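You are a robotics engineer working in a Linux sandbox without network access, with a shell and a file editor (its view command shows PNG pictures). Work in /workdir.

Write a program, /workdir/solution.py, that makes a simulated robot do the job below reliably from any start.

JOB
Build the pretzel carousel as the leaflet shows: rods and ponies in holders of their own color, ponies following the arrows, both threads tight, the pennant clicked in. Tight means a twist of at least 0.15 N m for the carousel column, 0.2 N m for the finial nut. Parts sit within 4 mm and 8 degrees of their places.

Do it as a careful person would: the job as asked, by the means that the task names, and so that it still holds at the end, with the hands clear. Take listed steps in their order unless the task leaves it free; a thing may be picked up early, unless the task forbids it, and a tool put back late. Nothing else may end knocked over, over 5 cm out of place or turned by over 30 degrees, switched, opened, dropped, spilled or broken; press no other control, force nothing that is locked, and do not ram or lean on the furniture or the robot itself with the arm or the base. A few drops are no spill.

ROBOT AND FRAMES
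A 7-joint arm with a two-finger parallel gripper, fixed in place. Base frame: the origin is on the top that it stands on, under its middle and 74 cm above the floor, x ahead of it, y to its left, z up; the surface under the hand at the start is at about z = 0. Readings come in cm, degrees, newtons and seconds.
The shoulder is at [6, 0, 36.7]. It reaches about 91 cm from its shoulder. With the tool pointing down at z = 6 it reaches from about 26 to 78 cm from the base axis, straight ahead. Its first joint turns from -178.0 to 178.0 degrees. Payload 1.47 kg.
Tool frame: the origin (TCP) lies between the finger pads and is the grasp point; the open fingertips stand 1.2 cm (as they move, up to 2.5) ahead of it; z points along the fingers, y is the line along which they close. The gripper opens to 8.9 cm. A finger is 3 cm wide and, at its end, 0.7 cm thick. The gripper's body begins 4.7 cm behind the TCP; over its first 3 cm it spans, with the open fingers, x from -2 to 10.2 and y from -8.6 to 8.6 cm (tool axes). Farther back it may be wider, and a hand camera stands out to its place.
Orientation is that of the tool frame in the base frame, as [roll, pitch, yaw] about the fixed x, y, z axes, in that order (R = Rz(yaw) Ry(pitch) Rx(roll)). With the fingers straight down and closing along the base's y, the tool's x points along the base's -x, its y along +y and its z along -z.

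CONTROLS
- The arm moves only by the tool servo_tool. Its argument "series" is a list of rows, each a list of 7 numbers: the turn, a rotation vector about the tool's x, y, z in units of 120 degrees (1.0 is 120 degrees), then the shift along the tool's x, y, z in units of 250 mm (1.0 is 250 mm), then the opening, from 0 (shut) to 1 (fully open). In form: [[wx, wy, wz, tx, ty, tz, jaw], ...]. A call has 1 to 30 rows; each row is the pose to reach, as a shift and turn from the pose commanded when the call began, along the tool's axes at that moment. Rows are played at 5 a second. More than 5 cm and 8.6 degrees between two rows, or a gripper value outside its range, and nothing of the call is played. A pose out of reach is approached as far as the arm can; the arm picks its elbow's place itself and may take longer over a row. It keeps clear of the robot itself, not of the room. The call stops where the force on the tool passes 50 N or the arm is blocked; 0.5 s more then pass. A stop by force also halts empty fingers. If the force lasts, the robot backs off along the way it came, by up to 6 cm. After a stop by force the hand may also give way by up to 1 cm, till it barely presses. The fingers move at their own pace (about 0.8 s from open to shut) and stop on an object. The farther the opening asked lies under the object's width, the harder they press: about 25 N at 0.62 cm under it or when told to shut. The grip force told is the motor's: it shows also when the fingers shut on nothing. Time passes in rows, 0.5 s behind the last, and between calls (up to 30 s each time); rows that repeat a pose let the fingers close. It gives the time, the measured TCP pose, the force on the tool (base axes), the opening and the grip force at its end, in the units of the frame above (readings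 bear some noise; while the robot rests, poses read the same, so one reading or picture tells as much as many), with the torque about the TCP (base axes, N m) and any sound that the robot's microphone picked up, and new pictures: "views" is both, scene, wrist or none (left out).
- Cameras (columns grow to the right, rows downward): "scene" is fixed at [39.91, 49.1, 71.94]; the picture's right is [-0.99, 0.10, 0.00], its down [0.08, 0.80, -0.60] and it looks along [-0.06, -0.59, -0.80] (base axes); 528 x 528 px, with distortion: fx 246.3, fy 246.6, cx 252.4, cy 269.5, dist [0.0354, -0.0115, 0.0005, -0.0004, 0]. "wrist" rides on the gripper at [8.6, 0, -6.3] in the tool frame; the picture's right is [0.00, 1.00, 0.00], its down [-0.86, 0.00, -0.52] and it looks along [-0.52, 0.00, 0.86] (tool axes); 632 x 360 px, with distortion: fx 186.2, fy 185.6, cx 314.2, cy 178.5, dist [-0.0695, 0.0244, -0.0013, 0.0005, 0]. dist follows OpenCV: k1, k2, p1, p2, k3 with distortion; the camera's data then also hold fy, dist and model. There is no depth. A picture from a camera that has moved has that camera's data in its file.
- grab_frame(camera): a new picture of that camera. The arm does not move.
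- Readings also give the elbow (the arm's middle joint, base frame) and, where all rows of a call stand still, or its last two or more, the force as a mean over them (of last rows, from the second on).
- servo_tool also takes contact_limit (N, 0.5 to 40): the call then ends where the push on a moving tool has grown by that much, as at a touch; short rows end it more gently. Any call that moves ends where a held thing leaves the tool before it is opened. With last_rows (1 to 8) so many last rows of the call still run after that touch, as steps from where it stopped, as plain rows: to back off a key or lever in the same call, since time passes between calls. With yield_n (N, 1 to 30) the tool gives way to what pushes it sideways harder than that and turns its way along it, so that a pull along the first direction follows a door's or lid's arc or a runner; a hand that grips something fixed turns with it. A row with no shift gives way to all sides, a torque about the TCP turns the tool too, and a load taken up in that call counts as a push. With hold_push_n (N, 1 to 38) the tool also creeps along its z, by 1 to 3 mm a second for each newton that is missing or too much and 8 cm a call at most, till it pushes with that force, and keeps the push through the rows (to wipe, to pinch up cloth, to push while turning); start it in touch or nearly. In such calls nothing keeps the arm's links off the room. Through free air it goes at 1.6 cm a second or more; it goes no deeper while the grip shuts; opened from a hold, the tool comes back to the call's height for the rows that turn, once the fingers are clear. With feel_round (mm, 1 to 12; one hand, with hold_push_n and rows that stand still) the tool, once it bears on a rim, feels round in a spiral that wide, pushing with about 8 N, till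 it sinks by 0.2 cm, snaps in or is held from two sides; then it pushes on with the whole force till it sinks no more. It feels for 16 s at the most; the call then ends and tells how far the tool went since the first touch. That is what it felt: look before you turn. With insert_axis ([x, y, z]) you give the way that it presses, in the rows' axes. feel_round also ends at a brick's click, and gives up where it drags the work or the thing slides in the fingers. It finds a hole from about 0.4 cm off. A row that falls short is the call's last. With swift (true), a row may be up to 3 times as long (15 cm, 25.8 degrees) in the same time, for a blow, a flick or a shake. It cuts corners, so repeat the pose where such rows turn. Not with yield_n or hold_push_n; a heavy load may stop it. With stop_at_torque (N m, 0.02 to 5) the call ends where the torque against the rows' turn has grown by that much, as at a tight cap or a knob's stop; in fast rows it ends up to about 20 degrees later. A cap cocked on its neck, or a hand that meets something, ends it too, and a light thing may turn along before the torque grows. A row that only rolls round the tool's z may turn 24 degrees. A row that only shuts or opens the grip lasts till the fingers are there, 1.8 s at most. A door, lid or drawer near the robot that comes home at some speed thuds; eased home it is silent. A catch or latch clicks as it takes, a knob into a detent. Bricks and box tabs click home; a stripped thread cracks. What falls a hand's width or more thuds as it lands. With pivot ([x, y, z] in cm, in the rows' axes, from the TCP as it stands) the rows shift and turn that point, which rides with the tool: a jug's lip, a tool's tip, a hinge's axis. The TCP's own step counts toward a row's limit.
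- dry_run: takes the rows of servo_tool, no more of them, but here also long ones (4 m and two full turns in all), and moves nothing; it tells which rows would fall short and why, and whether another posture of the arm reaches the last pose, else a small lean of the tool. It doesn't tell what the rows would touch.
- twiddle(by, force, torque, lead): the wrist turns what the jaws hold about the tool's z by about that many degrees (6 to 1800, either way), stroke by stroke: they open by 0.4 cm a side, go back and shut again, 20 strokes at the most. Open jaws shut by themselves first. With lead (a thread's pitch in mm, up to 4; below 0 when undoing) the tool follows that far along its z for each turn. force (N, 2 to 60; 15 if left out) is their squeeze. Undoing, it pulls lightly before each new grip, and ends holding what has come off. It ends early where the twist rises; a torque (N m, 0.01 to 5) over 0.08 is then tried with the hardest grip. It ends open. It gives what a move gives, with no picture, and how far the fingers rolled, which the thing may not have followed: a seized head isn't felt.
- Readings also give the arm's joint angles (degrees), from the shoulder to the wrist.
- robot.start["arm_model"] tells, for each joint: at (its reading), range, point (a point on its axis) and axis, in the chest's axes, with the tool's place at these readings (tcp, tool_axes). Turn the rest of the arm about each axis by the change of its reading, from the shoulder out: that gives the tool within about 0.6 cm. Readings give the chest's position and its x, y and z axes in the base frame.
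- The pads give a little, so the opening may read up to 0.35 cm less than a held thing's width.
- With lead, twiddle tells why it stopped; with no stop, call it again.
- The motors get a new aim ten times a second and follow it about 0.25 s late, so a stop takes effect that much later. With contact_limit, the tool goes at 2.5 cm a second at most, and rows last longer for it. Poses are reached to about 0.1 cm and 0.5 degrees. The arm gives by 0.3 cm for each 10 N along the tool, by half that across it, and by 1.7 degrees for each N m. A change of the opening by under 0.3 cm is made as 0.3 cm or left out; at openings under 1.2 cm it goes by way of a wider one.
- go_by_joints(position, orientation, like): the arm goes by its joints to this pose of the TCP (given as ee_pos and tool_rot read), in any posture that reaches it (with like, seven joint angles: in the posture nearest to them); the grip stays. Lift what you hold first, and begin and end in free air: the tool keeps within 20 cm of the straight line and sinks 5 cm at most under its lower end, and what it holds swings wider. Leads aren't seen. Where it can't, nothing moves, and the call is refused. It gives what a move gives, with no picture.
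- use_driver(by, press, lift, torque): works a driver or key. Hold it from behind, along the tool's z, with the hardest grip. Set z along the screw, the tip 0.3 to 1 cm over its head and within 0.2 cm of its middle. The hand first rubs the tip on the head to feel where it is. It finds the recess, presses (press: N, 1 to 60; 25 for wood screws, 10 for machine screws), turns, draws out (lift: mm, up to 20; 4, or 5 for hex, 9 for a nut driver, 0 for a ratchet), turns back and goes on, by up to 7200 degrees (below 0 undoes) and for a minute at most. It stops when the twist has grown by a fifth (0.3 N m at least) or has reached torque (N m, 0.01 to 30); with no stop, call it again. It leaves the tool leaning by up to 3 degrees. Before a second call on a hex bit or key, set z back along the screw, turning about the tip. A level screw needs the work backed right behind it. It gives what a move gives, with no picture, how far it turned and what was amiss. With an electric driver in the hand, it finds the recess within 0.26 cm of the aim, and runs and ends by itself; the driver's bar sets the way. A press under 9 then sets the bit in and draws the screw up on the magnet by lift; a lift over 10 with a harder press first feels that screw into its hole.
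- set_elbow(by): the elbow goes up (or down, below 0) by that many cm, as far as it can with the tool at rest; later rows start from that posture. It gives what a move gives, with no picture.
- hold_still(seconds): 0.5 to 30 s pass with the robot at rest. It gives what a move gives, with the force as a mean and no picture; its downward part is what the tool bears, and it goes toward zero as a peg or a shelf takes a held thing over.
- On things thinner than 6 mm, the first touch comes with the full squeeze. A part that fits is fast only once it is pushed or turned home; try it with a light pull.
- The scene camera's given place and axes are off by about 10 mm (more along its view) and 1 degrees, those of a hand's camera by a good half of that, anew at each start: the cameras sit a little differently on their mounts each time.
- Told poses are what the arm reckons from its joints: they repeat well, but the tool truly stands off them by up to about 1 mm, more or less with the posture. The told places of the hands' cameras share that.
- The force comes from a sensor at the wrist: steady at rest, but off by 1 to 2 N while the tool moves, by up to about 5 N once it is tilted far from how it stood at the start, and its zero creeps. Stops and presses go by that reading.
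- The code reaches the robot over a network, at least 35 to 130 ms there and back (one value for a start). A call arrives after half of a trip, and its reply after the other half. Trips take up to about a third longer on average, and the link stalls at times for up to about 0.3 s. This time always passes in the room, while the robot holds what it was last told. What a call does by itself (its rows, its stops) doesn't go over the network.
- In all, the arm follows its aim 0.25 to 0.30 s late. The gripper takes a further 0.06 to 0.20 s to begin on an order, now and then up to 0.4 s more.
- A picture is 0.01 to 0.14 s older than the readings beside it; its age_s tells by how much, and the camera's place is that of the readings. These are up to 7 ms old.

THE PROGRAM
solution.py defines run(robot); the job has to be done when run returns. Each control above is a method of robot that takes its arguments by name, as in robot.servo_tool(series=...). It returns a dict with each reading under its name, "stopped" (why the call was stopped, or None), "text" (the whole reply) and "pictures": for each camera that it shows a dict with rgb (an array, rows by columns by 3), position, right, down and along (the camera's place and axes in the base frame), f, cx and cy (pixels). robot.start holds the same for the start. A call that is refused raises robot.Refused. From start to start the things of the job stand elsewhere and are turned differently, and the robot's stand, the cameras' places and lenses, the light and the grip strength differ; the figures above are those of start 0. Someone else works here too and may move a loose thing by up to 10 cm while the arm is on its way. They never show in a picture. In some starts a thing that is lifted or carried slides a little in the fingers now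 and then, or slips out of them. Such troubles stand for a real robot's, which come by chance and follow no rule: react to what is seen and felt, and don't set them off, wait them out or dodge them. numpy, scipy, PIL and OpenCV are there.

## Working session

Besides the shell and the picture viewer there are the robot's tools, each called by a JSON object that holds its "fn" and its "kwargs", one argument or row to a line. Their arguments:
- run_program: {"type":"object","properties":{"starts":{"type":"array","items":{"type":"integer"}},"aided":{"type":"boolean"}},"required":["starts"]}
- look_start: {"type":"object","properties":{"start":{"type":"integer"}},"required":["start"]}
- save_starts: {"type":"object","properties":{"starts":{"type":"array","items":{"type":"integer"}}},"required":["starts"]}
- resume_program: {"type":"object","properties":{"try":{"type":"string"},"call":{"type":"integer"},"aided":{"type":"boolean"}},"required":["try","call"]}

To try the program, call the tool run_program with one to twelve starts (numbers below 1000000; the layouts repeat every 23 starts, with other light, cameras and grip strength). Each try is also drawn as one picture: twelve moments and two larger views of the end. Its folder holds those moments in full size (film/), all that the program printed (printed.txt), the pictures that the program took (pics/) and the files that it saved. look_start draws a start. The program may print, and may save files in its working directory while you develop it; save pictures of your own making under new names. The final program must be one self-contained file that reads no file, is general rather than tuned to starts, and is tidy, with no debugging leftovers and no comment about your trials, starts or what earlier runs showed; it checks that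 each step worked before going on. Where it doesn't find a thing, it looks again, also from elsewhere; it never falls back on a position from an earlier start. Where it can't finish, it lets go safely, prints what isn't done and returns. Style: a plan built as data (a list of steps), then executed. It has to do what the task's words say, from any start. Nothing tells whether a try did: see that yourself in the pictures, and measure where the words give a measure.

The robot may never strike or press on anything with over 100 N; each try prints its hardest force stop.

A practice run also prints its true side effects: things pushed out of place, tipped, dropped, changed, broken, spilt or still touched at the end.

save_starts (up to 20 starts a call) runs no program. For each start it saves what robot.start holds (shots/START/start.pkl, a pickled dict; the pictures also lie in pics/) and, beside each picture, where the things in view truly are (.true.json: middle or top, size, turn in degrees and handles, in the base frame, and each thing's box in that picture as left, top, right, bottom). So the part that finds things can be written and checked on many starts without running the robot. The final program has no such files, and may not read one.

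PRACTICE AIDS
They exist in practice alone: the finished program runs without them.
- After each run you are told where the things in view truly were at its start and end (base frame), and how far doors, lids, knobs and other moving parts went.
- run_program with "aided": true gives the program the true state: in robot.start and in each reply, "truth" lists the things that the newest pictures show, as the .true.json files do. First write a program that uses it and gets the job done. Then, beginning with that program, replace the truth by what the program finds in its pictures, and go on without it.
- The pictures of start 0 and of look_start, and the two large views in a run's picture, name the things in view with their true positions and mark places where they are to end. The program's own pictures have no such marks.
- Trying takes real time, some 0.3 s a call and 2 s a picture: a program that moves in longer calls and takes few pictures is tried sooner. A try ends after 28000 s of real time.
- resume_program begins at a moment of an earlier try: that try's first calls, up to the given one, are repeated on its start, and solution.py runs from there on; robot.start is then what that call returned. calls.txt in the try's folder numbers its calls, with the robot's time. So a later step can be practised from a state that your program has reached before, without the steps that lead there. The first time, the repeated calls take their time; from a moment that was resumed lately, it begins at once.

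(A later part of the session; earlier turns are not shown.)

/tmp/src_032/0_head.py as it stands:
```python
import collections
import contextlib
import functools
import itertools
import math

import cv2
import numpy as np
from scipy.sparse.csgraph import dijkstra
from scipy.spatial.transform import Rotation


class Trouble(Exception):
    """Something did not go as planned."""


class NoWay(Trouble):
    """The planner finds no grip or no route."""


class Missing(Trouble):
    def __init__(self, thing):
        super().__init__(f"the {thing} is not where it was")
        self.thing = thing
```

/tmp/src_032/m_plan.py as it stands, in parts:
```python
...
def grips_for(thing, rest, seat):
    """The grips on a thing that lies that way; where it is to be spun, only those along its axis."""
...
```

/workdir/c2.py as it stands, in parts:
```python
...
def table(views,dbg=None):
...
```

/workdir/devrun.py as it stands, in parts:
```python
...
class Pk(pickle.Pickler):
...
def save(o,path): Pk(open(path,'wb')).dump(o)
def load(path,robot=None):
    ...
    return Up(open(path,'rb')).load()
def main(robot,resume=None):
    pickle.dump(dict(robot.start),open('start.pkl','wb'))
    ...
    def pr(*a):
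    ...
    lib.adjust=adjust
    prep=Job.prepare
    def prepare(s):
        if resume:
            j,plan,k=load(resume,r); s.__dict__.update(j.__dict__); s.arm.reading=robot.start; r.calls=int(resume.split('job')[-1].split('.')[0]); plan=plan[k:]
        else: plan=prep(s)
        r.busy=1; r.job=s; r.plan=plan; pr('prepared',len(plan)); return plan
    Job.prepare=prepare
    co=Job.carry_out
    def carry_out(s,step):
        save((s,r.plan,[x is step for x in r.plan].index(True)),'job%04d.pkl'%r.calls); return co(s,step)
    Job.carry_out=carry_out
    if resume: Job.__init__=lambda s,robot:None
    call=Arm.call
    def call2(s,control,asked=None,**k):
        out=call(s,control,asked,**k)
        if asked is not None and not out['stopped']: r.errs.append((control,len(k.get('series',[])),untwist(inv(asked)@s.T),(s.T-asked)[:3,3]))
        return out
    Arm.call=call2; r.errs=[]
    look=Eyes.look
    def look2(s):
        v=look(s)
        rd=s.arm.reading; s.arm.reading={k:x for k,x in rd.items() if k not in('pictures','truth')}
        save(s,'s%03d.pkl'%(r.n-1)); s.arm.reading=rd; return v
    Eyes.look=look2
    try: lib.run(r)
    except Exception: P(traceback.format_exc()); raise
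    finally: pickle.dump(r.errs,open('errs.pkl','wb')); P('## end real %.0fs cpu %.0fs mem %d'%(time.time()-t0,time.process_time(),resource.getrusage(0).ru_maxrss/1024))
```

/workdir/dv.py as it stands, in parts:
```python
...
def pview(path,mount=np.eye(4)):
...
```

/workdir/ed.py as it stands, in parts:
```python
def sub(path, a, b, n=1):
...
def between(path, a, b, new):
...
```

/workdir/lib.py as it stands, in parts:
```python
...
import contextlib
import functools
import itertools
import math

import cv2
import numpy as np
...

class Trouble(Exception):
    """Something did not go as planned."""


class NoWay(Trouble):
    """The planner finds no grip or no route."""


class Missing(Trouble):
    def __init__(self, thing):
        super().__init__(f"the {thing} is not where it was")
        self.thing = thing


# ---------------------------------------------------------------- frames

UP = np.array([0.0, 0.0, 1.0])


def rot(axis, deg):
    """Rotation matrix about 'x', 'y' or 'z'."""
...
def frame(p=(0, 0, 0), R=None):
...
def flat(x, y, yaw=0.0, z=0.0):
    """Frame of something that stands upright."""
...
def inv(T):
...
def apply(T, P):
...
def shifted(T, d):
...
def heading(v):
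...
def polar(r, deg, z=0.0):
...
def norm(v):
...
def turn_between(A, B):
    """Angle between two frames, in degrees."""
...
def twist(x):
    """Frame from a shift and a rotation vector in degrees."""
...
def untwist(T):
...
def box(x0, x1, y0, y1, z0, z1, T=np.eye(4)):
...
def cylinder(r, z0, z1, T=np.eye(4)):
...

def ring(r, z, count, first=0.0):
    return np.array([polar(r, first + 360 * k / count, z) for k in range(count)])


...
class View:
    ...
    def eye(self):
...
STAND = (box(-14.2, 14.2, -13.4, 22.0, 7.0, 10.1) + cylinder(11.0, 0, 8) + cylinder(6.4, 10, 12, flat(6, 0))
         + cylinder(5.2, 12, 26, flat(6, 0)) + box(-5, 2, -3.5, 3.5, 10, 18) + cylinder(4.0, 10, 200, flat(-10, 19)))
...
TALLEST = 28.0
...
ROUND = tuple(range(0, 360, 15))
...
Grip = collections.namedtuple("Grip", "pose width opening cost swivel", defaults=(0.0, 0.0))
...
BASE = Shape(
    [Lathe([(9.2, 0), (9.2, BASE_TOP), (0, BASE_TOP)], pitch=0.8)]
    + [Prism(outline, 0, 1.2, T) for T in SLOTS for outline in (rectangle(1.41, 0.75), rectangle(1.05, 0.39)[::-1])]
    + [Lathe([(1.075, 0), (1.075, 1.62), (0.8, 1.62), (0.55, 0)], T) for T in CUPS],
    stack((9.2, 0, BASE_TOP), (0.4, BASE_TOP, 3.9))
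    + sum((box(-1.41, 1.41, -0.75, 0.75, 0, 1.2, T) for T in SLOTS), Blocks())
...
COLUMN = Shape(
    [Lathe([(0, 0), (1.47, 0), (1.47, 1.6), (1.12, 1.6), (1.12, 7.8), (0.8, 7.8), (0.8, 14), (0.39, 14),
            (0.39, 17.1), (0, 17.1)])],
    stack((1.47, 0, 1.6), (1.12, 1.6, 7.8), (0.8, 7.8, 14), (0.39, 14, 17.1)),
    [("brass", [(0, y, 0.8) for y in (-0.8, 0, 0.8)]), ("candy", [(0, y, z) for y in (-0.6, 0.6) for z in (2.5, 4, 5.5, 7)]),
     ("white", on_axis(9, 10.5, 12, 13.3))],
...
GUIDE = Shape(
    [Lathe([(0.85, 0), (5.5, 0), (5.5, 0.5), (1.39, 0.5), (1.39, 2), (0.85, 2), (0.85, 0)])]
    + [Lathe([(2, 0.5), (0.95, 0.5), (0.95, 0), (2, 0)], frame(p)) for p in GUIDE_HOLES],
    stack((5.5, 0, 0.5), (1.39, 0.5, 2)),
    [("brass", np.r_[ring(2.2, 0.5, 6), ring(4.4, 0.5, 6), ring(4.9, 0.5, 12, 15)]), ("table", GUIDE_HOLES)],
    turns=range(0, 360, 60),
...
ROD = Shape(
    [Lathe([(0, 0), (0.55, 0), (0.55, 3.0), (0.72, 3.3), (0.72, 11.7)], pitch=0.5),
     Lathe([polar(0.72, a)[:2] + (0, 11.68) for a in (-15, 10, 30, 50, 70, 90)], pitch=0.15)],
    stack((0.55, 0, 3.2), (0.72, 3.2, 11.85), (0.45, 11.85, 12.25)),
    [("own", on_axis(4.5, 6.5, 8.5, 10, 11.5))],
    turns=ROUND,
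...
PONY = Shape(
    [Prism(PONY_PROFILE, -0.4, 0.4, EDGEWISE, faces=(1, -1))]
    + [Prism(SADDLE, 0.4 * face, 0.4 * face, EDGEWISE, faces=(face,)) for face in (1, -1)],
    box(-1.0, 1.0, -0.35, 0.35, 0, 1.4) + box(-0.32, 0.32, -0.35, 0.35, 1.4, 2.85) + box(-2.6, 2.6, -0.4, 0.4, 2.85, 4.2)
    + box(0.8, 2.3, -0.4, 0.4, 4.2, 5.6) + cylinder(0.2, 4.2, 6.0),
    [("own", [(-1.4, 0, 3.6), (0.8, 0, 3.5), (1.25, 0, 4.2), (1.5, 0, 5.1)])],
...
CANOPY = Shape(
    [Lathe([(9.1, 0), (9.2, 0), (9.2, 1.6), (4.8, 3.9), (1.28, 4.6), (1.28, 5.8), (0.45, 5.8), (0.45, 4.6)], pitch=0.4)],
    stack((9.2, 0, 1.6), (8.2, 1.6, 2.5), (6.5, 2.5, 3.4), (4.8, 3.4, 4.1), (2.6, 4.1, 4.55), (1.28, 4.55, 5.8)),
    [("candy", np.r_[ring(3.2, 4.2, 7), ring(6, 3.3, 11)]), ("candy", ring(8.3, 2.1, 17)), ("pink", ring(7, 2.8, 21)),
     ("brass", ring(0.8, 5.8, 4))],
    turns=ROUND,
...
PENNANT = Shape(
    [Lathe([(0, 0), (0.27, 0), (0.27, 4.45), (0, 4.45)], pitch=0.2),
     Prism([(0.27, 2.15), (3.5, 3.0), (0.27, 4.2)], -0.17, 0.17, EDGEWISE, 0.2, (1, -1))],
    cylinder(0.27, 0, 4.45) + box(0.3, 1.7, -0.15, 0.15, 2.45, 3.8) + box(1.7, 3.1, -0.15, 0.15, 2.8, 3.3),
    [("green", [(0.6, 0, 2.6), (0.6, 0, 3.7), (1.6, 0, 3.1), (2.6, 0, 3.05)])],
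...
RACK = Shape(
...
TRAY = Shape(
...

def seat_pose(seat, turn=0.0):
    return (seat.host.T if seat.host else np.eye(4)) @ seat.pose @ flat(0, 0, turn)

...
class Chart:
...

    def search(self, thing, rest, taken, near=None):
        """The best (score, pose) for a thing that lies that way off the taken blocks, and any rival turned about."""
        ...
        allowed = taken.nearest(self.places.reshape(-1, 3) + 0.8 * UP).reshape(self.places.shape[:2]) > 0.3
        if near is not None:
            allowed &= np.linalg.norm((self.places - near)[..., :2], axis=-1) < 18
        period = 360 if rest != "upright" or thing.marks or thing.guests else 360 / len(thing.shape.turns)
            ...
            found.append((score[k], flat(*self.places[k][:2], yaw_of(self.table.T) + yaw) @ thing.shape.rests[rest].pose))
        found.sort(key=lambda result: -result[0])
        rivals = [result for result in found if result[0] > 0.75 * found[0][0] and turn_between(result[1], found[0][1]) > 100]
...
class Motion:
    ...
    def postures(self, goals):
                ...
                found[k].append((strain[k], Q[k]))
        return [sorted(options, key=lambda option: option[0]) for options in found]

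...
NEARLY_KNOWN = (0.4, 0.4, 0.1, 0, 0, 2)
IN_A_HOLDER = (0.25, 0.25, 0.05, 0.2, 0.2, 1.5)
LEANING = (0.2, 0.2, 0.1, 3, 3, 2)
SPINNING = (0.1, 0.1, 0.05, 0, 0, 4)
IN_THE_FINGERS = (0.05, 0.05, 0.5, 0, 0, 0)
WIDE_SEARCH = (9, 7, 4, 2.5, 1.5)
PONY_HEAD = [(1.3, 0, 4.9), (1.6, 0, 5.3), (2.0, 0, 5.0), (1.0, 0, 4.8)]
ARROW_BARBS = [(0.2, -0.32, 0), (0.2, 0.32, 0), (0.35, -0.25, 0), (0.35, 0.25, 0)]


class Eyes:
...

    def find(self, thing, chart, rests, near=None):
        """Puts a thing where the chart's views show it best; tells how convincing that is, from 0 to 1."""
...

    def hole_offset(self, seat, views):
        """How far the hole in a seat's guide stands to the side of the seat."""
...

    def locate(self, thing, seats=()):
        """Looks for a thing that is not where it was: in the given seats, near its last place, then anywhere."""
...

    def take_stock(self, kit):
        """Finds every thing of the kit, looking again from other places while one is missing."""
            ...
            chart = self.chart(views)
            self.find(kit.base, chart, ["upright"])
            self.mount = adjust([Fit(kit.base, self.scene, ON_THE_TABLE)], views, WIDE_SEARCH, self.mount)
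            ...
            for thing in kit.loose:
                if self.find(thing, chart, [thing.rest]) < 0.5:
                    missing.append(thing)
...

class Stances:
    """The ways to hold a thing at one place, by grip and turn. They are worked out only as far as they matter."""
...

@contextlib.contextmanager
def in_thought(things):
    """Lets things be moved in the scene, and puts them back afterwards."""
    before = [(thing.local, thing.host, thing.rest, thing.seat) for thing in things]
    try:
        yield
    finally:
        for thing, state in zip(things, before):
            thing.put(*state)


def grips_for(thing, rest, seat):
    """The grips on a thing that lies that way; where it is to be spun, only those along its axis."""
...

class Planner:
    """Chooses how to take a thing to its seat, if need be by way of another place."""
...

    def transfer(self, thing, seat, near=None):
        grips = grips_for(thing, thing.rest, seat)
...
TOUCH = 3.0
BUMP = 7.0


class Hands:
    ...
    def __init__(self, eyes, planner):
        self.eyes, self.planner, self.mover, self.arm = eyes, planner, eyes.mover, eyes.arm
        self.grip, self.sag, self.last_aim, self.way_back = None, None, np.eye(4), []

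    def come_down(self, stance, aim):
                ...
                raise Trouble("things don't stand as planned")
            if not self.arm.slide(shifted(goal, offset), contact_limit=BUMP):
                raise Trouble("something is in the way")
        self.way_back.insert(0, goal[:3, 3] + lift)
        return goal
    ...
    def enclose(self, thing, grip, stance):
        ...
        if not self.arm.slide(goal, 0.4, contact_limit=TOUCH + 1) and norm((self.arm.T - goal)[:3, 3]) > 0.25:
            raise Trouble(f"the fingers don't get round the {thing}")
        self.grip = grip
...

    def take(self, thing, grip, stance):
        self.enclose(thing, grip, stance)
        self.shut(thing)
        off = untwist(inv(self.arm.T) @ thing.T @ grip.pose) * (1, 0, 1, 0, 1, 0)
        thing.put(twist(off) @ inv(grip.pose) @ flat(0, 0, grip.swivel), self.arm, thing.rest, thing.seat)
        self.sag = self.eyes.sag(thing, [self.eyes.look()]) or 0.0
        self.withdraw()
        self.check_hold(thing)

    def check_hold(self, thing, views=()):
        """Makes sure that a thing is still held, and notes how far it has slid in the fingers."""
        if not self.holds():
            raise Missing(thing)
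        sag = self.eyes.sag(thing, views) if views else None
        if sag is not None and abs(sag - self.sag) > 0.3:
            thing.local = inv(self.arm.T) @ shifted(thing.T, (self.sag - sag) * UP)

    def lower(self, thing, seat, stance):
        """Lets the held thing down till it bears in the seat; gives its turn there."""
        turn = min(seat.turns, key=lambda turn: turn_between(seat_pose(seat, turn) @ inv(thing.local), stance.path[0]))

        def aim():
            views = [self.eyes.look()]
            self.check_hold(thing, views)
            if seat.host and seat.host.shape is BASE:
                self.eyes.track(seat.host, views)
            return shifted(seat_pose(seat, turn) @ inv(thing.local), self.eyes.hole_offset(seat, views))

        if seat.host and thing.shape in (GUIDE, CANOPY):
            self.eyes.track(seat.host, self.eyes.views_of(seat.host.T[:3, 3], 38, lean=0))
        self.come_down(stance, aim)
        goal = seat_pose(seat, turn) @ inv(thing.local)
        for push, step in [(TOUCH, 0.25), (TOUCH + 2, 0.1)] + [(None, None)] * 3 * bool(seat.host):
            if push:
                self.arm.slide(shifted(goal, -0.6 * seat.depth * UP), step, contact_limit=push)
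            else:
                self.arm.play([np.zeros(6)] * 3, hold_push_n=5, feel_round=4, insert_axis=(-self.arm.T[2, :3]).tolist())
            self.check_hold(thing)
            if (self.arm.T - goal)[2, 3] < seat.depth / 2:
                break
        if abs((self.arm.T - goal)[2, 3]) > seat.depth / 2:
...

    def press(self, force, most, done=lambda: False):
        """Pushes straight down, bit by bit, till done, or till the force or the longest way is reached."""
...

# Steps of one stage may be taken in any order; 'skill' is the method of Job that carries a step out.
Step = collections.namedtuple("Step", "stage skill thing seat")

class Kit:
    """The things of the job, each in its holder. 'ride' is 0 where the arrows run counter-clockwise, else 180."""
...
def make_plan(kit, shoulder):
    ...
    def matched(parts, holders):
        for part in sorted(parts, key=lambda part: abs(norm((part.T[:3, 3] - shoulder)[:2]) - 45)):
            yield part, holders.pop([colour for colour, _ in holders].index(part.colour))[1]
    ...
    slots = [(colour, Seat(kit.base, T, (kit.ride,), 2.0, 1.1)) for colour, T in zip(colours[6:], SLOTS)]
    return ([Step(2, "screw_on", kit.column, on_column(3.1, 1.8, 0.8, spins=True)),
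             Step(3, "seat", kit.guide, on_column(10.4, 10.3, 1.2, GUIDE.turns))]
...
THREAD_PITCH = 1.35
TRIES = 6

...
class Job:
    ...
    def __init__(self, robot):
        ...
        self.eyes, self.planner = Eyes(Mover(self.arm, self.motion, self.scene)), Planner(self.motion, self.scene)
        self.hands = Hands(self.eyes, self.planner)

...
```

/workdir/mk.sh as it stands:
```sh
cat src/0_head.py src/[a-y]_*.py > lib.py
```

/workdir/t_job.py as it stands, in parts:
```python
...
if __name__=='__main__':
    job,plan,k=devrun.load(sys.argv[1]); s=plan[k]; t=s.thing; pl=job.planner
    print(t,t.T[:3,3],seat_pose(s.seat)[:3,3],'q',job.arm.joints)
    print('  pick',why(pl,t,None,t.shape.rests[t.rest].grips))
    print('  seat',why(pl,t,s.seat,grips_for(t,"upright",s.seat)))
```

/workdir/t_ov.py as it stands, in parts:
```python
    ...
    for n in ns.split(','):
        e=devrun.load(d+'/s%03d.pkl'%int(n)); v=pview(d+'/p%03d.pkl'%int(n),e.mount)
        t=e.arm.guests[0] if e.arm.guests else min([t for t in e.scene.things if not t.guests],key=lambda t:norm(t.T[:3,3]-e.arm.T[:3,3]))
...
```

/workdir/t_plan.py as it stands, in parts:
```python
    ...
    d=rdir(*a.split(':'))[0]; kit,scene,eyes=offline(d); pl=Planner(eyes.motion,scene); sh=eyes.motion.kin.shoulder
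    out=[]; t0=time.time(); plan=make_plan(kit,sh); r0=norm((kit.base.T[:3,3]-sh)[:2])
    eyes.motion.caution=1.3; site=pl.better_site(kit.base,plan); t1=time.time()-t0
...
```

```bash
cd /workdir && python - <<'E'
from ed import *
f='l_eyes.py'
between(f,'IN_A_HOLDER = ','WIDE_SEARCH','''IN_A_HOLDER = (0.25, 0.25, 0.05, 0.2, 0.2, 1.5)
IN_A_ROUND_HOLDER = (0.25, 0.25, 0.05, 0.2, 0.2, 10)
LEANING = (0.2, 0.2, 0.1, 3, 3, 3)
SPINNING = (0.1, 0.1, 0.05, 0, 0, 4)
ANY_WAY = (0.6, 0.6, 0.6, 15, 15, 15)
SLIDING = (0, 0, 0.3, 0, 0, 0)
SLIDING_AND_ROCKING = (0.02, 0.15, 0.3, 2, 0, 0)
''')
between(f,'    def find(self','    def hole_offset','''    def taken(self, thing):
        return cylinder(11, 0, 8) + bulk(self.scene.others(thing.family()))

    def find(self, thing, chart):
        """Puts a thing where the chart's views show it best; tells how convincing that is, from 0 to 1."""
        results, rest = [], thing.rest
        for score, pose in chart.search(thing, rest, self.taken(thing)):
            fit = Fit(thing.put(pose), self.scene, ON_THE_TABLE)
            adjust([fit], chart.views, WIDE_SEARCH)
            results.append((score * fit.match, min(score, 1.15 * fit.match), thing.T))
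        _, conviction, pose = max(results, key=first)
        thing.put(pose, rest=rest)
        return conviction

    def sees(self, thing, views, spread, least=0.42, focus=None):
        """Fits a thing to the views; tells whether it is there, or gives None where too little of it would show."""
        before, fit = thing.local, Fit(thing, self.scene, spread, focus=focus)
        adjust([fit], views, (6, 4, 2.5, 1.5))
        there = bool(fit.match > least)
        if thing.colour:
            there &= bool(agreement(*thing.painted(thing.shape.spots)[0], views, fit.hiders) > 0.2)
        thing.local = shifted(thing.local, (before - thing.local)[2, 3] * UP) if there and fit.count >= 12 else before
        return there if fit.count >= 12 else None

    def track(self, thing, views, focus=None):
        """Keeps a thing's pose in step with the views."""
        spread = (IN_A_ROUND_HOLDER if thing.seat.turns is ROUND else IN_A_HOLDER) if thing.host else NEARLY_KNOWN
        if self.sees(thing, views, spread, focus=focus) is False:
            raise Missing(thing)

    def track_in_hand(self, thing, views):
        """Notes how the held thing has slid in the fingers. Slim things show too little of that."""
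        start, axes = thing.T, rot("z", heading(self.arm.T[:3, 1]) - 90)
        results = [(0.5, start)]
        for drop in () if thing.shape in SLIM else (0, 0.5, 1, -0.5):
            thing.local = inv(self.arm.T) @ shifted(start, -drop * UP)
            fit = Fit(thing, self.scene, SLIDING_AND_ROCKING if thing.shape is PONY else SLIDING, axes)
            adjust([fit], views, (4, 2.5, 1.5))
            results.append((fit.match - 0.1 * bool(drop) - (fit.count < 12), thing.T))
        T = max(results, key=first)[1]
        slid = (start - T)[2, 3]
        thing.local = inv(self.arm.T) @ shifted(T, slid * (abs(slid) < 0.35) * UP)

''')
between(f,'    def locate(self','    def take_stock','''    def conviction(self, thing, views, spread):
        """Fits a thing to the views; tells how well its outline and its colours then agree with them, from 0 to 1."""
        fit = Fit(thing, self.scene, spread)
        adjust([fit], views, (6, 4, 3, 2, 1.5))
        colours = [agreement(colour, P, views, fit.hiders) for colour, P in thing.painted(thing.shape.body + thing.marks)]
        return fit.match * fit.count / (fit.count + 15) * min(1, 0.3 + np.mean(colours))

    def guesses(self, thing, views, seats, reach):
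        """Poses that a thing may have within reach of its last place, each with the spread of its fit and a weight."""
        last, shape, chart = thing.T, thing.shape, self.chart(views)
        for seat in seats:
            turns = seat.turns if len(seat.turns) < 3 else range(0, 360 // len(shape.turns), 20)
            yield from ((seat_pose(seat, turn), LEANING, 1.1) for turn in turns)
        for rest in shape.rests:
            for _, pose in chart.search(thing.put(last), rest, self.taken(thing), last[:3, 3], reach):
                yield pose, ON_THE_TABLE, 1.1
        yield last, ON_THE_TABLE if shape in CARRIERS else ANY_WAY, 1.0
        if shape not in CARRIERS:
            places = chart.places[::2, ::2].reshape(-1, 3)
            places = places[np.linalg.norm((places - last[:3, 3])[:, :2], axis=1) < reach]
            hiders = STAND + bulk(other for other in self.scene.others([thing]) if other.shape not in CARRIERS)
            for pose in tumbled_poses(thing, views, hiders, np.concatenate([places + z * UP for z in np.arange(0.5, 10)])):
                yield pose, ANY_WAY, 1.0

    def likeliest(self, thing, views, seats, reach):
        """The most convincing pose of a thing, with its conviction."""
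        with in_thought([thing]):
            return max(((weight * self.conviction(thing.put(pose), views, spread), thing.T)
                        for pose, spread, weight in self.guesses(thing, views, seats, reach)), key=first)

    def locate(self, thing, seats):
        """Looks for a thing that may have moved: from three sides, from three more, then all over the table."""
        seats = self.scene.vacant([seat for seat in (*seats, *thing.berths) if seat], thing)
        spot, views = thing.T[:3, 3] * (1, 1, 0.5), []
        if thing.held:
            thing.put(shifted(thing.T, -lowest(thing.T, thing.shape.balls) * UP), rest=thing.rest)
        for sides, lean, reach in (((-120, 0, 120), -5, 18), ((-60, 60, 180), 10, 30), ((), 0, 200)):
            for side in heading(spot - self.motion.kin.shoulder) + np.array(sides):
                views += self.views_of(spot, 30, side, lean)
            views += [] if sides else self.survey((-45, -15, 15, 45), (-18, 18), 38)
            conviction, pose = self.likeliest(thing, views, seats, reach) if len(views) > 1 else (0, None)
            if conviction > (0.6 if sides else 0.45):
                return thing.lay(pose, seats)
        raise Missing(thing)

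''')
sub(f,'self.find(kit.base, chart, ["upright"])','self.find(kit.base, chart)')
sub(f,'self.find(thing, chart, [thing.rest])','self.find(thing, chart)')
sub(f,'sorted(options, key=lambda option: option[0])','sorted(options, key=first)')
sub('h_search.py','taken, near=None):','taken, near=(0, 0, 0), reach=np.inf):')
sub('h_search.py','''        if near is not None:
            allowed &= np.linalg.norm((self.places - near)[..., :2], axis=-1) < 18''','''        allowed &= np.linalg.norm((self.places - near)[..., :2], axis=-1) < reach''')
sub('h_search.py','found.sort(key=lambda result: -result[0])','found.sort(key=first, reverse=True)')
sub('i_motion.py','key=lambda option: option[0]','key=first')
sub('a_kin.py','UP = np.array([0.0, 0.0, 1.0])\n','UP = np.array([0.0, 0.0, 1.0])\nfirst = operator.itemgetter(0)\n')
sub('0_head.py','import math\n','import math\nimport operator\n')
sub('0_head.py','import functools','import dataclasses\nimport functools')
between('0_head.py','class Trouble',None,'''class Trouble(Exception):
    """Something did not go as planned; 'thing' is what has to be looked for because of it."""

    def __init__(self, message, thing=None):
        super().__init__(message)
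        self.thing = thing


class NoWay(Trouble):
    """The planner finds no grip or no route."""


class Missing(Trouble):
    def __init__(self, thing):
        super().__init__(f"the {thing} is not where it was", thing)


''')
s=open('src/f_shapes.py').read().rstrip('\n')
open('src/f_shapes.py','w').write(s+'\n\nSLIM = (ROD, COLUMN, PENNANT)\nCARRIERS = (BASE, RACK, TRAY, PEG_BLOCK)\n\n\n')
sub('b_solids.py','def ring(r, z, count, first=0.0):\n    return np.array([polar(r, first +','def ring(r, z, count, phase=0.0):\n    return np.array([polar(r, phase +')

f='m_plan.py'
sub(f,'key=lambda option: option[0])','key=first)')
between(f,'@contextlib.contextmanager','def grips_for','')
sub('g_fit.py','def seat_pose(','''@contextlib.contextmanager
def in_thought(things):
    """Lets things be moved in the scene, and puts them back afterwards."""
    before = [(thing.local, thing.host, thing.rest, thing.seat) for thing in things]
    try:
        yield
    finally:
        for thing, state in zip(things, before):
            thing.put(*state)


def seat_pose(''')
between(f,'def grips_for','class Planner','''def suited(grips, seat):
    """The grips that serve at a seat: where the thing is to be spun, only those along its axis."""
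    return [grip for grip in grips if grip.pose[2, 2] < -0.998 or not seat.spins]


''')
between(f,'    def transfer',None,'''    def at_seat(self, thing, seat, near=None):
        return self.hold(thing, suited(thing.shape.rests["upright"].grips, seat), seat, near)

    def transfer(self, thing, seat, near=None):
        grips = suited(thing.grips(), seat)
        return cheapest(grips, seat, Stances(self, thing, grips, near=near), Stances(self, thing, grips, seat))

    def stopovers(self, thing, rest):
        """Seats where a thing can be put down for a new grip; each way round counts as one where that matters."""
        shoulder = self.motion.kin.shoulder
        if rest != "upright" or not thing.berths:
            return list(itertools.islice(self.scene.spots(thing, shoulder, rest), 4))
        free = sorted(self.scene.vacant(thing.berths, thing), key=lambda seat: awkwardness(seat_pose(seat), shoulder))
        return free if len(thing.shape.turns) > 1 else [seat._replace(turns=(t,)) for seat in free for t in seat.turns[::len(seat.turns) // 2]]

    def next_move(self, thing, seat, near=None, stops=2):
        """The first move toward the seat, with a cost for the whole way; None if there is no way."""
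        best = self.transfer(thing, seat, near)
        if stops and not best and not (self.at_seat(thing, seat) and self.hold(thing, thing.grips())):
            return None
        for rest in ["upright", thing.rest][:min(stops, 1 + (thing.rest != "upright"))]:
            for stopover in self.stopovers(thing, rest):
                if best and best.cost < (EASY if best.seat is seat else EASY + REGRIP):
                    return best
                move = self.transfer(thing, stopover, near)
                if not move:
                    continue
                with in_thought([thing]):
                    onward = self.next_move(thing.settle(stopover, move.stances[1].turn), seat, stops=rest != "upright")
                if onward and (not best or max(move.cost, onward.cost) + REGRIP < best.cost):
                    best = move._replace(cost=max(move.cost, onward.cost) + REGRIP)
        return best

    def put_down(self, thing, grip, seat, near, misses):
        """How to bring a thing that is in the hand to the seat, or else to a holder or the table.
        After every two misses one more of these is passed over."""
        choices = [[seat] if seat and suited([grip], seat) else []] + [self.stopovers(thing, rest) for rest in
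                                                                       sorted(thing.shape.rests, key="upright".__ne__)]
        places = itertools.chain(*choices[misses // 2:], *choices[:misses // 2])
        return next(filter(None, (self.hold(thing, [grip], place, near) for place in places)), None)

    def toil(self, steps, seats_only=False, enough=np.inf):
        """How much harder than easy the steps would be, as the scene stands."""
        total = 0.0
        with in_thought([step.thing for step in steps]):
            for thing, seat in ((step.thing, step.seat) for step in steps):
                if total < enough and not seats_only:
                    move = self.next_move(thing, seat)
                    total += max(0, move.cost - EASY - REGRIP * (move.seat is not seat)) if move else NO_WAY
                elif total < enough and (seat.spins or thing.shape is PONY):
                    move = self.at_seat(thing, seat)
                    total += max(0, move.cost - EASY / 2) if move else NO_WAY
                thing.settle(seat, seat.turns[0])
        return total

    def better_site(self, base, steps):
        """A seat for the base at which the steps are much easier than where it stands, or None."""
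        bound = self.toil(steps, seats_only=True) - SHIFT
        sites = [Seat(None, base.T), *itertools.islice(self.scene.spots(base, self.motion.kin.shoulder, apart=5), 30)]
        ranked = []
        for turn, site in itertools.product((0, 20, -20, 10, -10, 30), sites):
            if bound > 0 and sum(cost < 1 for cost, _ in ranked) < 3:
                with in_thought([base]):
                    base.settle(site, turn)
                    ranked.append((self.toil(steps, True, min(bound, NO_WAY)), site._replace(turns=(turn,))))
        ranked = [site for cost, site in sorted(ranked, key=lambda rank: int(rank[0])) if cost < min(bound, NO_WAY)]
        best, least = None, self.toil(steps) - SHIFT if ranked else 0
        for site in itertools.islice((site for site in ranked if least > 0 and self.transfer(base, site)), 4):
            with in_thought([base]):
                base.settle(site, site.turns[0])
                cost = self.toil(steps, enough=least)
            if cost < least:
                best, least = site, cost - SHIFT
        return best


''')
sub(f,'class Stances:','''def awkwardness(T, shoulder):
    """How far a place is from the handiest distance to the arm."""
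    return abs(norm((T[:3, 3] - shoulder)[:2]) - 45)


class Stances:''')

f='n_hands.py'
sub(f,'BUMP = 7.0\n','BUMP = 7.0\nNUDGES = [(0, 0, 0), (0.13, 0, 0), (-0.13, 0, 0), (0, 0.2, 0), (0, -0.2, 0), (0.26, 0, 0), (-0.26, 0, 0)]\n')
sub(f,'self.grip, self.sag, self.last_aim, self.way_back = None, None, np.eye(4), []','self.grip, self.misses, self.last_aim, self.way_back = None, 0, np.eye(4), []')
sub(f,'''            if not self.arm.slide(shifted(goal, offset), contact_limit=BUMP):
                raise''','''            self.arm.slide(shifted(goal, offset), contact_limit=BUMP)
            if norm((self.arm.T - shifted(goal, offset))[:3, 3]) > 1.2:
                raise''')
sub(f,'''raise Trouble(f"the fingers don't get round the {thing}")''','''raise Trouble(f"the fingers don't get round the {thing}", thing)''')
between(f,'    def take(self','    def press(self','''    def take(self, thing, grip, stance):
        self.enclose(thing, grip, stance)
        self.shut(thing)
        off = untwist(inv(self.arm.T) @ thing.T @ grip.pose) * (1, 0, 1, 0, 1, 0)
        thing.put(twist(off) @ inv(grip.pose) @ flat(0, 0, grip.swivel), self.arm, thing.rest)
        self.misses = 0
        self.withdraw()
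        self.check_hold(thing)

    def check_hold(self, thing):
        if not self.holds():
            raise Missing(thing)

    def height_over(self, goal):
        return (self.arm.T - goal)[2, 3]

    def touch_down(self, thing, goal, depth):
        """Goes down till the held thing bears; tells whether that is near the goal."""
        for push, pace in ((TOUCH, 0.1 if thing.shape is PONY else 0.25), (TOUCH + 1, 0.1)):
            if self.arm.slide(shifted(goal, -UP), pace, contact_limit=push):
                raise Trouble(f"nothing bears the {thing}")
            self.check_hold(thing)
            if self.height_over(goal) < depth / 2:
                return True
        return False

    def poke_round(self, thing, goal, seat):
        """Lifts the held thing off the rim and tries places close by; tells whether it went in."""
        for nudge in NUDGES:
            target = shifted(goal, seat_pose(seat)[:3, :3] @ nudge)
            self.arm.slide(shifted(target, (self.height_over(target) + 0.4) * UP))
            if self.touch_down(thing, target, seat.depth):
                return True
        return False

    def feel_round(self, thing, goal, seat):
        """Rubs the held thing round on the rim; tells whether it went in, though it may have slid in the fingers."""
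        for _ in range(3):
            self.arm.play([np.zeros(6)] * 3, hold_push_n=5, feel_round=4, insert_axis=(-self.arm.T[2, :3]).tolist())
            self.check_hold(thing)
            if self.height_over(goal) < (1.8 if thing.shape in SLIM and self.arm.reading["stopped"] else seat.depth / 2):
                return True
        return False

    def lower(self, thing, seat, stance):
        """Lets the held thing down till it bears in the seat; gives its turn there."""
        turn = min(seat.turns, key=lambda turn: turn_between(seat_pose(seat, turn) @ inv(thing.local), stance.path[0]))

        def goal():
            return seat_pose(seat, turn) @ inv(thing.local)

        def aim():
            self.check_hold(thing)
            views = [self.eyes.look()]
            self.eyes.track_in_hand(thing, views)
            if seat.host and seat.host.shape is BASE:
                self.eyes.track(seat.host, views, seat_pose(seat)[:3, 3])
            return shifted(goal(), self.eyes.hole_offset(seat, views))

        if seat.host and thing.shape in (GUIDE, CANOPY):
            self.eyes.track(seat.host, self.eyes.views_of(seat.host.T[:3, 3], 38, lean=0))
        self.come_down(stance, aim)
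        if not self.touch_down(thing, goal(), seat.depth) and self.height_over(aim()) > (seat.depth / 2 if seat.host else 2.5):
            search = self.poke_round if thing.shape is PONY else self.feel_round
            if not (seat.host and search(thing, goal(), seat)):
                raise Trouble(f"the {thing} doesn't go in", seat.host)
        return turn

    def let_go(self, thing, seat, turn):
        thing.settle(seat, turn)
        self.arm.set_jaws(self.grip.opening)
        self.withdraw()

    def plan_put_down(self, thing, seat):
        return self.planner.put_down(thing, self.grip._replace(pose=inv(thing.local)), seat, self.arm.joints, self.misses)

    def bring(self, thing, seat):
        """Takes a thing to its seat, by way of other places where it needs a new grip. Ends with it still held."""
        self.set_aside(keep=thing)
        for _ in range(4):
            move = self.plan_put_down(thing, seat) if thing.held else self.planner.next_move(thing, seat, self.arm.joints)
            if not move:
                break
            if not thing.held:
                self.take(thing, move.grip, move.stances[0])
            turn = self.lower(thing, move.seat, move.stances[-1])
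            if move.seat is seat:
                return turn
            self.let_go(thing, move.seat, turn)
        raise NoWay(f"no grip serves for the {thing}")

    def set_aside(self, keep=None):
        """Frees the hand of what it holds."""
        for thing in [thing for thing in self.arm.guests if thing is not keep]:
            move = self.plan_put_down(thing, None)
            if not move:
                raise NoWay(f"there is no place for the {thing}")
            self.let_go(thing, move.seat, self.lower(thing, move.seat, move.stances[0]))

    def back_out(self):
        """Breaks off what the hand was at; gives the thing that has left it, if one has."""
        dropped = None if self.holds() else next(iter(self.arm.guests), None)
        if self.arm.asked_width < self.grip.width and (dropped or not self.arm.guests):
            self.arm.set_jaws(self.grip.opening)
        if not dropped:
            self.planner.failed.append(self.last_aim)
            self.misses += 1
        self.withdraw()
        return dropped

''')
sub(f,'self.grip, self.misses, self.last_aim, self.way_back = None, 0,','self.grip, self.misses, self.last_aim, self.way_back = Grip(np.eye(4), 0, 0), 0,')

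f='p_kit.py'
between(f,'# Steps of one stage','class Kit','''@dataclasses.dataclass
class Step:
    """Steps of one stage may be taken in any order; 'skill' is the method of Job that carries the step out."""
    stage: int
    skill: str
    thing: Thing
    seat: Seat = None
    done: bool = False
    tries: int = 0
    put_off: int = 0

    def __str__(self):
        return f"{self.skill.replace('_', ' ')} the {self.thing}"


''')
sub(f,'key=lambda part: abs(norm((part.T[:3, 3] - shoulder)[:2]) - 45)','key=lambda part: awkwardness(part.T, shoulder)')
between(f,'    return ([Step(2',None,'''    return [Step(1, "make_room_round", kit.base),
            Step(2, "screw_on", kit.column, on_column(3.1, 1.8, 0.8, spins=True)),
            Step(3, "seat", kit.guide, on_column(10.4, 10.3, 1.2, GUIDE.turns)),
            *(Step(4, "seat", rod, seat) for rod, seat in matched(kit.rods, cups)),
            *(Step(5, "seat", pony, seat) for pony, seat in matched(kit.ponies, slots)),
            Step(6, "look_over", kit.base),
            Step(7, "seat", kit.canopy, on_column(13.0, 7.7, 1.2)),
            Step(8, "screw_on", kit.nut, on_column(19.65, 1.0, 0.8, spins=True)),
            Step(9, "click_in", kit.pennant, on_column(20.6, 1.8, 0.9))]


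''')

f='q_job.py'
sub(f,'TRIES = 6','TRIES = 9')
between(f,'        self.hands = Hands(',None,'''        self.hands, self.plan = Hands(self.eyes, self.planner), []

    def prepare(self):
        """Looks the kit over and makes the plan."""
        self.eyes.study(self.kit, self.eyes.take_stock(self.kit))
        self.plan = make_plan(self.kit, self.motion.kin.shoulder)

    def find_again(self, thing):
        """Looks for a thing anew; its steps are then open again."""
        steps = [step for step in self.plan if step.thing is thing]
        for step in steps:
            step.done = False
        self.eyes.locate(thing, [step.seat for step in steps])

    def confirm(self, thing, views=()):
        """Makes sure that a thing sits where it was put; where that isn't plain at a glance, it is looked for."""
        seat = thing.seat
        with in_thought([thing]):
            plain = self.eyes.sees(thing, views or [self.eyes.look()], LEANING, least=0.55)
        if not plain:
            self.find_again(thing)
        if thing.seat is not seat:
            raise Trouble(f"the {thing} doesn't sit right")

    def enclose(self, thing, grips):
        self.hands.set_aside()
        move = self.planner.hold(thing, grips, near=self.arm.joints)
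        if not move:
            raise NoWay(f"the {thing} can't be reached")
        self.hands.enclose(thing, move.grip, move.stances[0])

    def make_room_round(self, base, _):
        """Shifts the bare base where the hand can't get all round it."""
        if base.guests:
            return
        caution, self.motion.caution = self.motion.caution, 1.3 * self.motion.caution
        site = self.planner.better_site(base, [step for step in self.plan if step.seat])
        self.motion.caution = caution
        if site or base.held:
            site = site or next(self.scene.spots(base, self.motion.kin.shoulder))
            self.hands.let_go(base, site, self.hands.bring(base, site))
            self.eyes.track(base, [self.eyes.look()])

    def seat(self, thing, seat):
        if thing.seat is not seat:
            self.hands.let_go(thing, seat, self.hands.bring(thing, seat))
        self.confirm(thing)

    def look_over(self, base, _):
        """Makes sure from all sides that no rod or pony has been knocked."""
        sides = heading(base.T[:3, 3] - self.motion.kin.shoulder) + np.array([-135, -45, 45, 135])
        views = [view for side in sides for view in self.eyes.views_of(base.T[:3, 3] + 6 * UP, 28, side, 5)]
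        self.eyes.track(base, views or [self.eyes.look()])
        for thing in self.kit.rods + self.kit.ponies:
            self.confirm(thing, views)

    def screw_on(self, thing, seat):
        thread, grips = THREADS[thing.shape], thing.shape.rests["upright"].grips
        if thing.seat is seat:
            self.enclose(thing, suited(grips, seat))
        else:
            thing.settle(seat, self.hands.bring(thing, seat))
        slid = self.hands.height_over(thing.T @ self.hands.grip.pose)
        if slid > 0.3:
            self.arm.set_jaws(self.hands.grip.opening)
            self.arm.slide(shifted(self.arm.T, -slid * UP), 0.2, contact_limit=TOUCH)
        start = self.arm.T
        if not any(self.arm.call("twiddle", by=1800, torque=thread.snug, lead=THREAD_PITCH)["stopped"] for _ in range(5)):
            raise Trouble(f"the thread of the {thing} doesn't take", thing)
        drift = (self.arm.T - start)[:3, 3] * (1, 1, 0)
        seat.host.local, thing.local = shifted(seat.host.T, drift), shifted(seat.pose, -thread.travel * UP)
        self.hands.way_back = [p + drift for p in self.hands.way_back]
        self.arm.set_jaws(self.hands.grip.opening)
        widest = max(grip.width for grip in grips)
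        if self.hands.grip.width < widest:
            self.hands.withdraw()
            self.enclose(thing, [grip for grip in grips if grip.width == widest])
        else:
            self.arm.slide(frame(self.arm.T[:3, 3], start[:3, :3]))
        felt = self.hands.wrench(thing, thread.firm)
        self.hands.withdraw()
        self.confirm(thing)
        if felt < thread.tight + 0.01:
            raise Trouble(f"the {thing} took a twist of only {felt:.2f} N m")

    def click_in(self, thing, seat):
        def clicked():
            return self.arm.clicks > 0

        if thing.seat is not seat:
            self.arm.clicks = 0
            turn = self.hands.bring(thing, seat)
            self.hands.press(12, 0.6, clicked)
            self.hands.let_go(thing, seat, turn)
        if not clicked():
            self.enclose(thing, PENNANT_PUSHES)
            self.hands.press(38, 1.5, clicked)
            self.hands.withdraw()
        self.confirm(thing)
        if not clicked():
            raise Trouble(f"the {thing} didn't click")

    def recover(self, trouble):
        """Gets the hand free and finds again what has gone astray."""
        lost = self.hands.back_out() or trouble.thing
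        if lost and not lost.held and lost.host and not self.eyes.sees(lost.root(), [self.eyes.look()], NEARLY_KNOWN):
            self.find_again(lost.root())
        if lost:
            self.find_again(lost)

    def carry_out(self, step):
        self.motion.caution = 0.5 if step.put_off else 1.0
        getattr(self, step.skill)(step.thing, step.seat)
        step.done, self.planner.failed = True, []
        print("done:", step)

    def next_step(self):
        """The step to try next; None when all are done, or when a stage can't be finished."""
        left = [step for step in self.plan if not step.done]
        ready = [step for step in left if step.stage == left[0].stage and step.tries < TRIES]
        return min(ready, key=lambda step: (not step.thing.held, step.put_off), default=None)

    def execute(self):
        trouble = None
        while step := self.next_step():
            try:
                trouble = self.recover(trouble) if trouble else self.carry_out(step)
            except Trouble as error:
                print(f"{step}: {error}")
                trouble = error
                step.tries += 1
                step.put_off += isinstance(error, NoWay)

    def stand_down(self):
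        """Leaves the hand empty and clear; where no place can be planned, the load is set down right below."""
        with contextlib.suppress(Trouble):
            if not self.hands.back_out():
                self.hands.set_aside()
        with contextlib.suppress(Trouble):
            if self.arm.guests and self.hands.holds():
                self.hands.way_back = [self.arm.T[:3, 3]]
                self.arm.slide(shifted(self.arm.T, -self.arm.T[2, 3] * UP), 0.3, contact_limit=TOUCH)
                self.arm.set_jaws(self.hands.grip.opening)
            self.hands.withdraw()


def run(robot):
    job = Job(robot)
    try:
        job.prepare()
    except Trouble as trouble:
        print(f"not done: the whole job, because {trouble}")
        return
    job.execute()
    job.stand_down()
    for step in job.plan:
        if not step.done:
            print("not done:", step)
''')
E
sh mk.sh && python -c "import lib" && python -m pyflakes lib.py; cat sol_dev.py; cat t_moved.py | head -30
```

```text
import sys; sys.path.insert(0,'/workdir')
import devrun
def run(robot): devrun.main(robot)
import sys,glob,pickle,numpy as np
# which resting things changed place between pictures without being held
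for a in sys.argv[1:]:
    d=sorted(glob.glob('/workdir/runs/%s_start%s'%tuple(a.split(':'))))[0]; last={}; print('==',a)
    for f in sorted(glob.glob(d+'/p[0-9]*.pkl')):
        p=pickle.load(open(f,'rb'))
        for x in p['truth'] or []:
            n=x['name']
            if 'rod'==n.split()[-1] or 'pony'==n.split()[-1]: continue
            c=np.array(x['centre'])
            if n in last and np.linalg.norm(c-last[n][0])>0.6 and x['foot_top_z'][0]<.2 and last[n][2]<.2: print('  ',f[-7:-4],n,last[n][0],c,last[n][1],x['yaw'],'ee',p['ee_pos'])
            last[n]=(c,x['yaw'],x['foot_top_z'][0])
python3.13: No module named pyflakes
```

```bash
cd /workdir && python - <<'E'
from ed import *
sub('m_plan.py','''        return free if len(thing.shape.turns) > 1 else [seat._replace(turns=(t,)) for seat in free for t in seat.turns[::len(seat.turns) // 2]]''','''        if len(thing.shape.turns) > 1:
            return free
        return [seat._replace(turns=(turn,)) for seat in free for turn in seat.turns if turn % 45 == 0]''')
sub('m_plan.py','''        choices = [[seat] if seat and suited([grip], seat) else []] + [self.stopovers(thing, rest) for rest in
                                                                       sorted(thing.shape.rests, key="upright".__ne__)]
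''','''        choices = [[seat] if seat and suited([grip], seat) else [], self.stopovers(thing, "upright")]
        choices += [self.stopovers(thing, rest) for rest in thing.shape.rests if rest != "upright"]
''')
between('q_job.py','        if base.guests:','    def seat(','''        if base.guests:
            return
        if base.held:
            self.hands.set_aside()
        caution, self.motion.caution = self.motion.caution, 1.3 * self.motion.caution
        site = self.planner.better_site(base, [step for step in self.plan if step.seat])
        self.motion.caution = caution
        if site:
            self.hands.let_go(base, site, self.hands.bring(base, site))
            self.eyes.track(base, [self.eyes.look()])

''')
D='/workdir/devrun.py'
s=open(D).read()
i=s.index('    prep=Job.prepare'); j=s.index('    if resume: Job.__init__')
s=s[:i]+'''    prep=Job.prepare
    def prepare(s):
        if resume:
            j=load(resume,r); s.__dict__.update(j.__dict__); s.arm.reading=robot.start; r.calls=int(resume.split('job')[-1].split('.')[0])
            s.scene.table.room=room(s.scene.table)
        else: prep(s)
        r.busy=1; r.job=s; pr('prepared')
    Job.prepare=prepare
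    co=Job.carry_out
    def carry_out(s,step):
        save(s,'job%04d.pkl'%r.calls); return co(s,step)
    Job.carry_out=carry_out
    lik=Eyes.likeliest
    def likeliest(s,thing,views,seats,reach):
        r.busy=0; save((s,thing,seats,reach,list(range(r.n-len(views),r.n))),'loc%04d.pkl'%r.calls); out=lik(s,thing,views,seats,reach); r.busy=1
        P('   locate',thing,len(views),'conv %.2f'%out[0],'tilt %.0f'%np.degrees(np.arccos(np.clip(out[1][2,2],-1,1))),err(thing,out[1],r.truth)); return out
    Eyes.likeliest=likeliest
    if drops:
        rng=np.random.default_rng(int(abs(robot.start['pictures']['scene']['position'][0])*1000)); tk=Hands.take; cd=Hands.come_down; wd=Hands.withdraw; seen=set()
        def let(h,t):
            P('## DROP',t,np.round(t.T[:3,3],1)); w=h.arm.asked_width; h.arm.set_jaws(h.grip.width+1.0); h.arm.play([np.zeros(6)]*2); h.arm.set_jaws(w)
        def withdraw(h):
            t=next(iter(h.arm.guests),None)
            if t and id(t) not in seen:
                seen.add(id(t))
                if rng.random()<drops.get(t.name,0):
                    h.arm.slide(shifted(h.arm.T,rng.uniform(*drops['h'])*UP)); let(h,t)
            wd(h)
        Hands.withdraw=withdraw
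'''+s[j:]
s=s.replace('def main(robot,resume=None):','''def room(t):
    x,y=t.half; far=-np.sign(inv(t.T)[1,3]); b=STAND+box(-x,x,far*y,far*(y+80),-10,TALLEST,t.T)
    for s in(-1,1): b+=box(s*(x-2),s*(x+80),-200,200,-10,200,t.T)
    return b
def err(t,T,truth):
    c=[x for x in (truth or []) if x['name'].split()[-1]==t.name.split()[-1] and (not t.colour or t.colour in x['name'])]
    if not c: return ''
    b=t.shape.balls; mid=apply(T,((b[:,:3]-b[:,3:]).min(0)+(b[:,:3]+b[:,3:]).max(0))/2*(0,0,1)); x=min(c,key=lambda x:norm(mid-x['centre']))
    return '| at %s err %s tilt %s'%(x['centre'],np.round(mid-x['centre'],2),x['tilt'])
def main(robot,resume=None,drops=None):''')
open(D,'w').write(s)
sub('/workdir/t_plan.py','plan=make_plan(kit,sh)','plan=[s for s in make_plan(kit,sh) if s.seat]')
sub('/workdir/t_job.py','''job,plan,k=devrun.load(sys.argv[1]); s=plan[k]; t=s.thing; pl=job.planner''','''job=devrun.load(sys.argv[1]); s=job.next_step(); t=s.thing; pl=job.planner''')
sub('/workdir/t_job.py','t.shape.rests[t.rest].grips','t.grips()')
sub('/workdir/t_job.py','grips_for(t,"upright",s.seat)','suited(t.shape.rests["upright"].grips,s.seat)')
E
sh mk.sh; cat > t_loc0.py <<'E'
from dv import *
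import devrun
for d,ns,col in(('032_start15',(115,117,118),'yellow'),('032_start15',(117,118),'yellow'),('032_start22',(93,94),'yellow')):
    d='/workdir/runs/'+d; e=devrun.load(d+'/s%03d.pkl'%ns[0]); V=[pview(d+'/p%03d.pkl'%n,e.mount) for n in ns]
    tr=[x for x in V[0].pic['truth'] if 'pony' in x['name'] and x['tilt']>20][0]
    t=min([t for t in e.scene.things if t.shape is PONY and t.colour==col],key=lambda t:norm(t.T[:3,3]-tr['centre']))
    seats=[t.seat] if t.seat else []; t0=time.time(); R=[]
    with in_thought([t]):
        for pose,sp,w in e.guesses(t,V,seats,18):
            c=e.conviction(t.put(pose),V,sp); R.append((round(w*c,2),sp is ANY_WAY,round(np.degrees(np.arccos(t.T[2,2]))),devrun.err(t,t.T,[tr]).split('err')[1]))
    print(d[-7:],'%.1fs'%(time.time()-t0)); [print('  ',r) for r in sorted(R,reverse=True)[:5]]; print('  nontumbled',[r[0] for r in R if not r[1]])
E
python t_loc0.py
```

```text
start15 2.0s
   (np.float64(0.6), True, 59, ' [ 0.55  0.01 -0.01] tilt 52')
   (np.float64(0.55), True, 37, ' [ 0.19  0.22 -1.36] tilt 52')
   (np.float64(0.51), True, 50, ' [ 0.77  0.02 -1.45] tilt 52')
   (np.float64(0.51), True, 46, ' [ 0.42  0.47 -2.53] tilt 52')
   (np.float64(0.51), True, 38, ' [ 0.25  0.26 -1.47] tilt 52')
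  nontumbled [np.float64(0.34), np.float64(0.13), np.float64(0.12), np.float64(0.02), np.float64(0.02), np.float64(0.02), np.float64(0.03)]
start15 1.5s
   (np.float64(0.69), True, 64, ' [0.9  0.25 0.35] tilt 52')
   (np.float64(0.61), True, 132, ' [ 0.49  0.14 -1.96] tilt 52')
   (np.float64(0.58), True, 119, ' [ 1.1  -0.   -2.02] tilt 52')
   (np.float64(0.57), True, 164, ' [ 0.51 -0.07 -1.88] tilt 52')
   (np.float64(0.57), True, 39, ' [ 0.37 -0.09 -0.69] tilt 52')
  nontumbled [np.float64(0.35), np.float64(0.19), np.float64(0.21), np.float64(0.03), np.float64(0.02), np.float64(0.03), np.float64(0.02)]
start22 1.6s
   (np.float64(0.66), True, 176, ' [-0.32  0.01  1.75] tilt 30')
   (np.float64(0.63), True, 88, ' [-1.39 -0.12 -2.69] tilt 30')
   (np.float64(0.57), True, 112, ' [-0.2  -0.87 -0.37] tilt 30')
   (np.float64(0.54), True, 10, ' [-0.84 -0.11 -0.72] tilt 30')
   (np.float64(0.54), False, 1, ' [-0.21 -0.76 -0.6 ] tilt 30')
  nontumbled [np.float64(0.54), np.float64(0.09), np.float64(0.35), np.float64(0.05), np.float64(0.15), np.float64(0.09), np.float64(0.09)]
```

```bash
cd /workdir && (timeout 560 python t_plan.py 032:16 032:19 032:22 > /tmp/a.txt 2>&1 &) ; timeout 560 python t_plan.py 032:0 032:3 032:12 032:15 032:17; sleep 5; cat /tmp/a.txt
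```

```text
032:0 r18>36 40s SITE moved 35|umn 6.9*|ony 5.4
032:3 r38>38 1s umn 6.6*|ony 4.8|ony 5.8
032:12 r29>42 40s SITE moved 45|umn 11.3*|ony 5.9*
032:15 r27>41 27s SITE moved 25|umn 5.8*|ony 4.8|ony 6.3*
032:17 r30>41 36s SITE moved 12|umn 6.9*|ony 7.0|ony 6.8*|ony 6.7*|ony 6.7*
032:16 r25>33 64s SITE moved 8|umn 6.4*|ony 5.1|ony 4.5|ony 5.6*|ant 4.7
032:19 r45>45 1s umn 6.4*|ony 6.6|ant 8.5
032:22 r34>34 1s umn 5.9*|ony 7.2*|ony 6.8*|ony 6.7*|ony 7.3*
```

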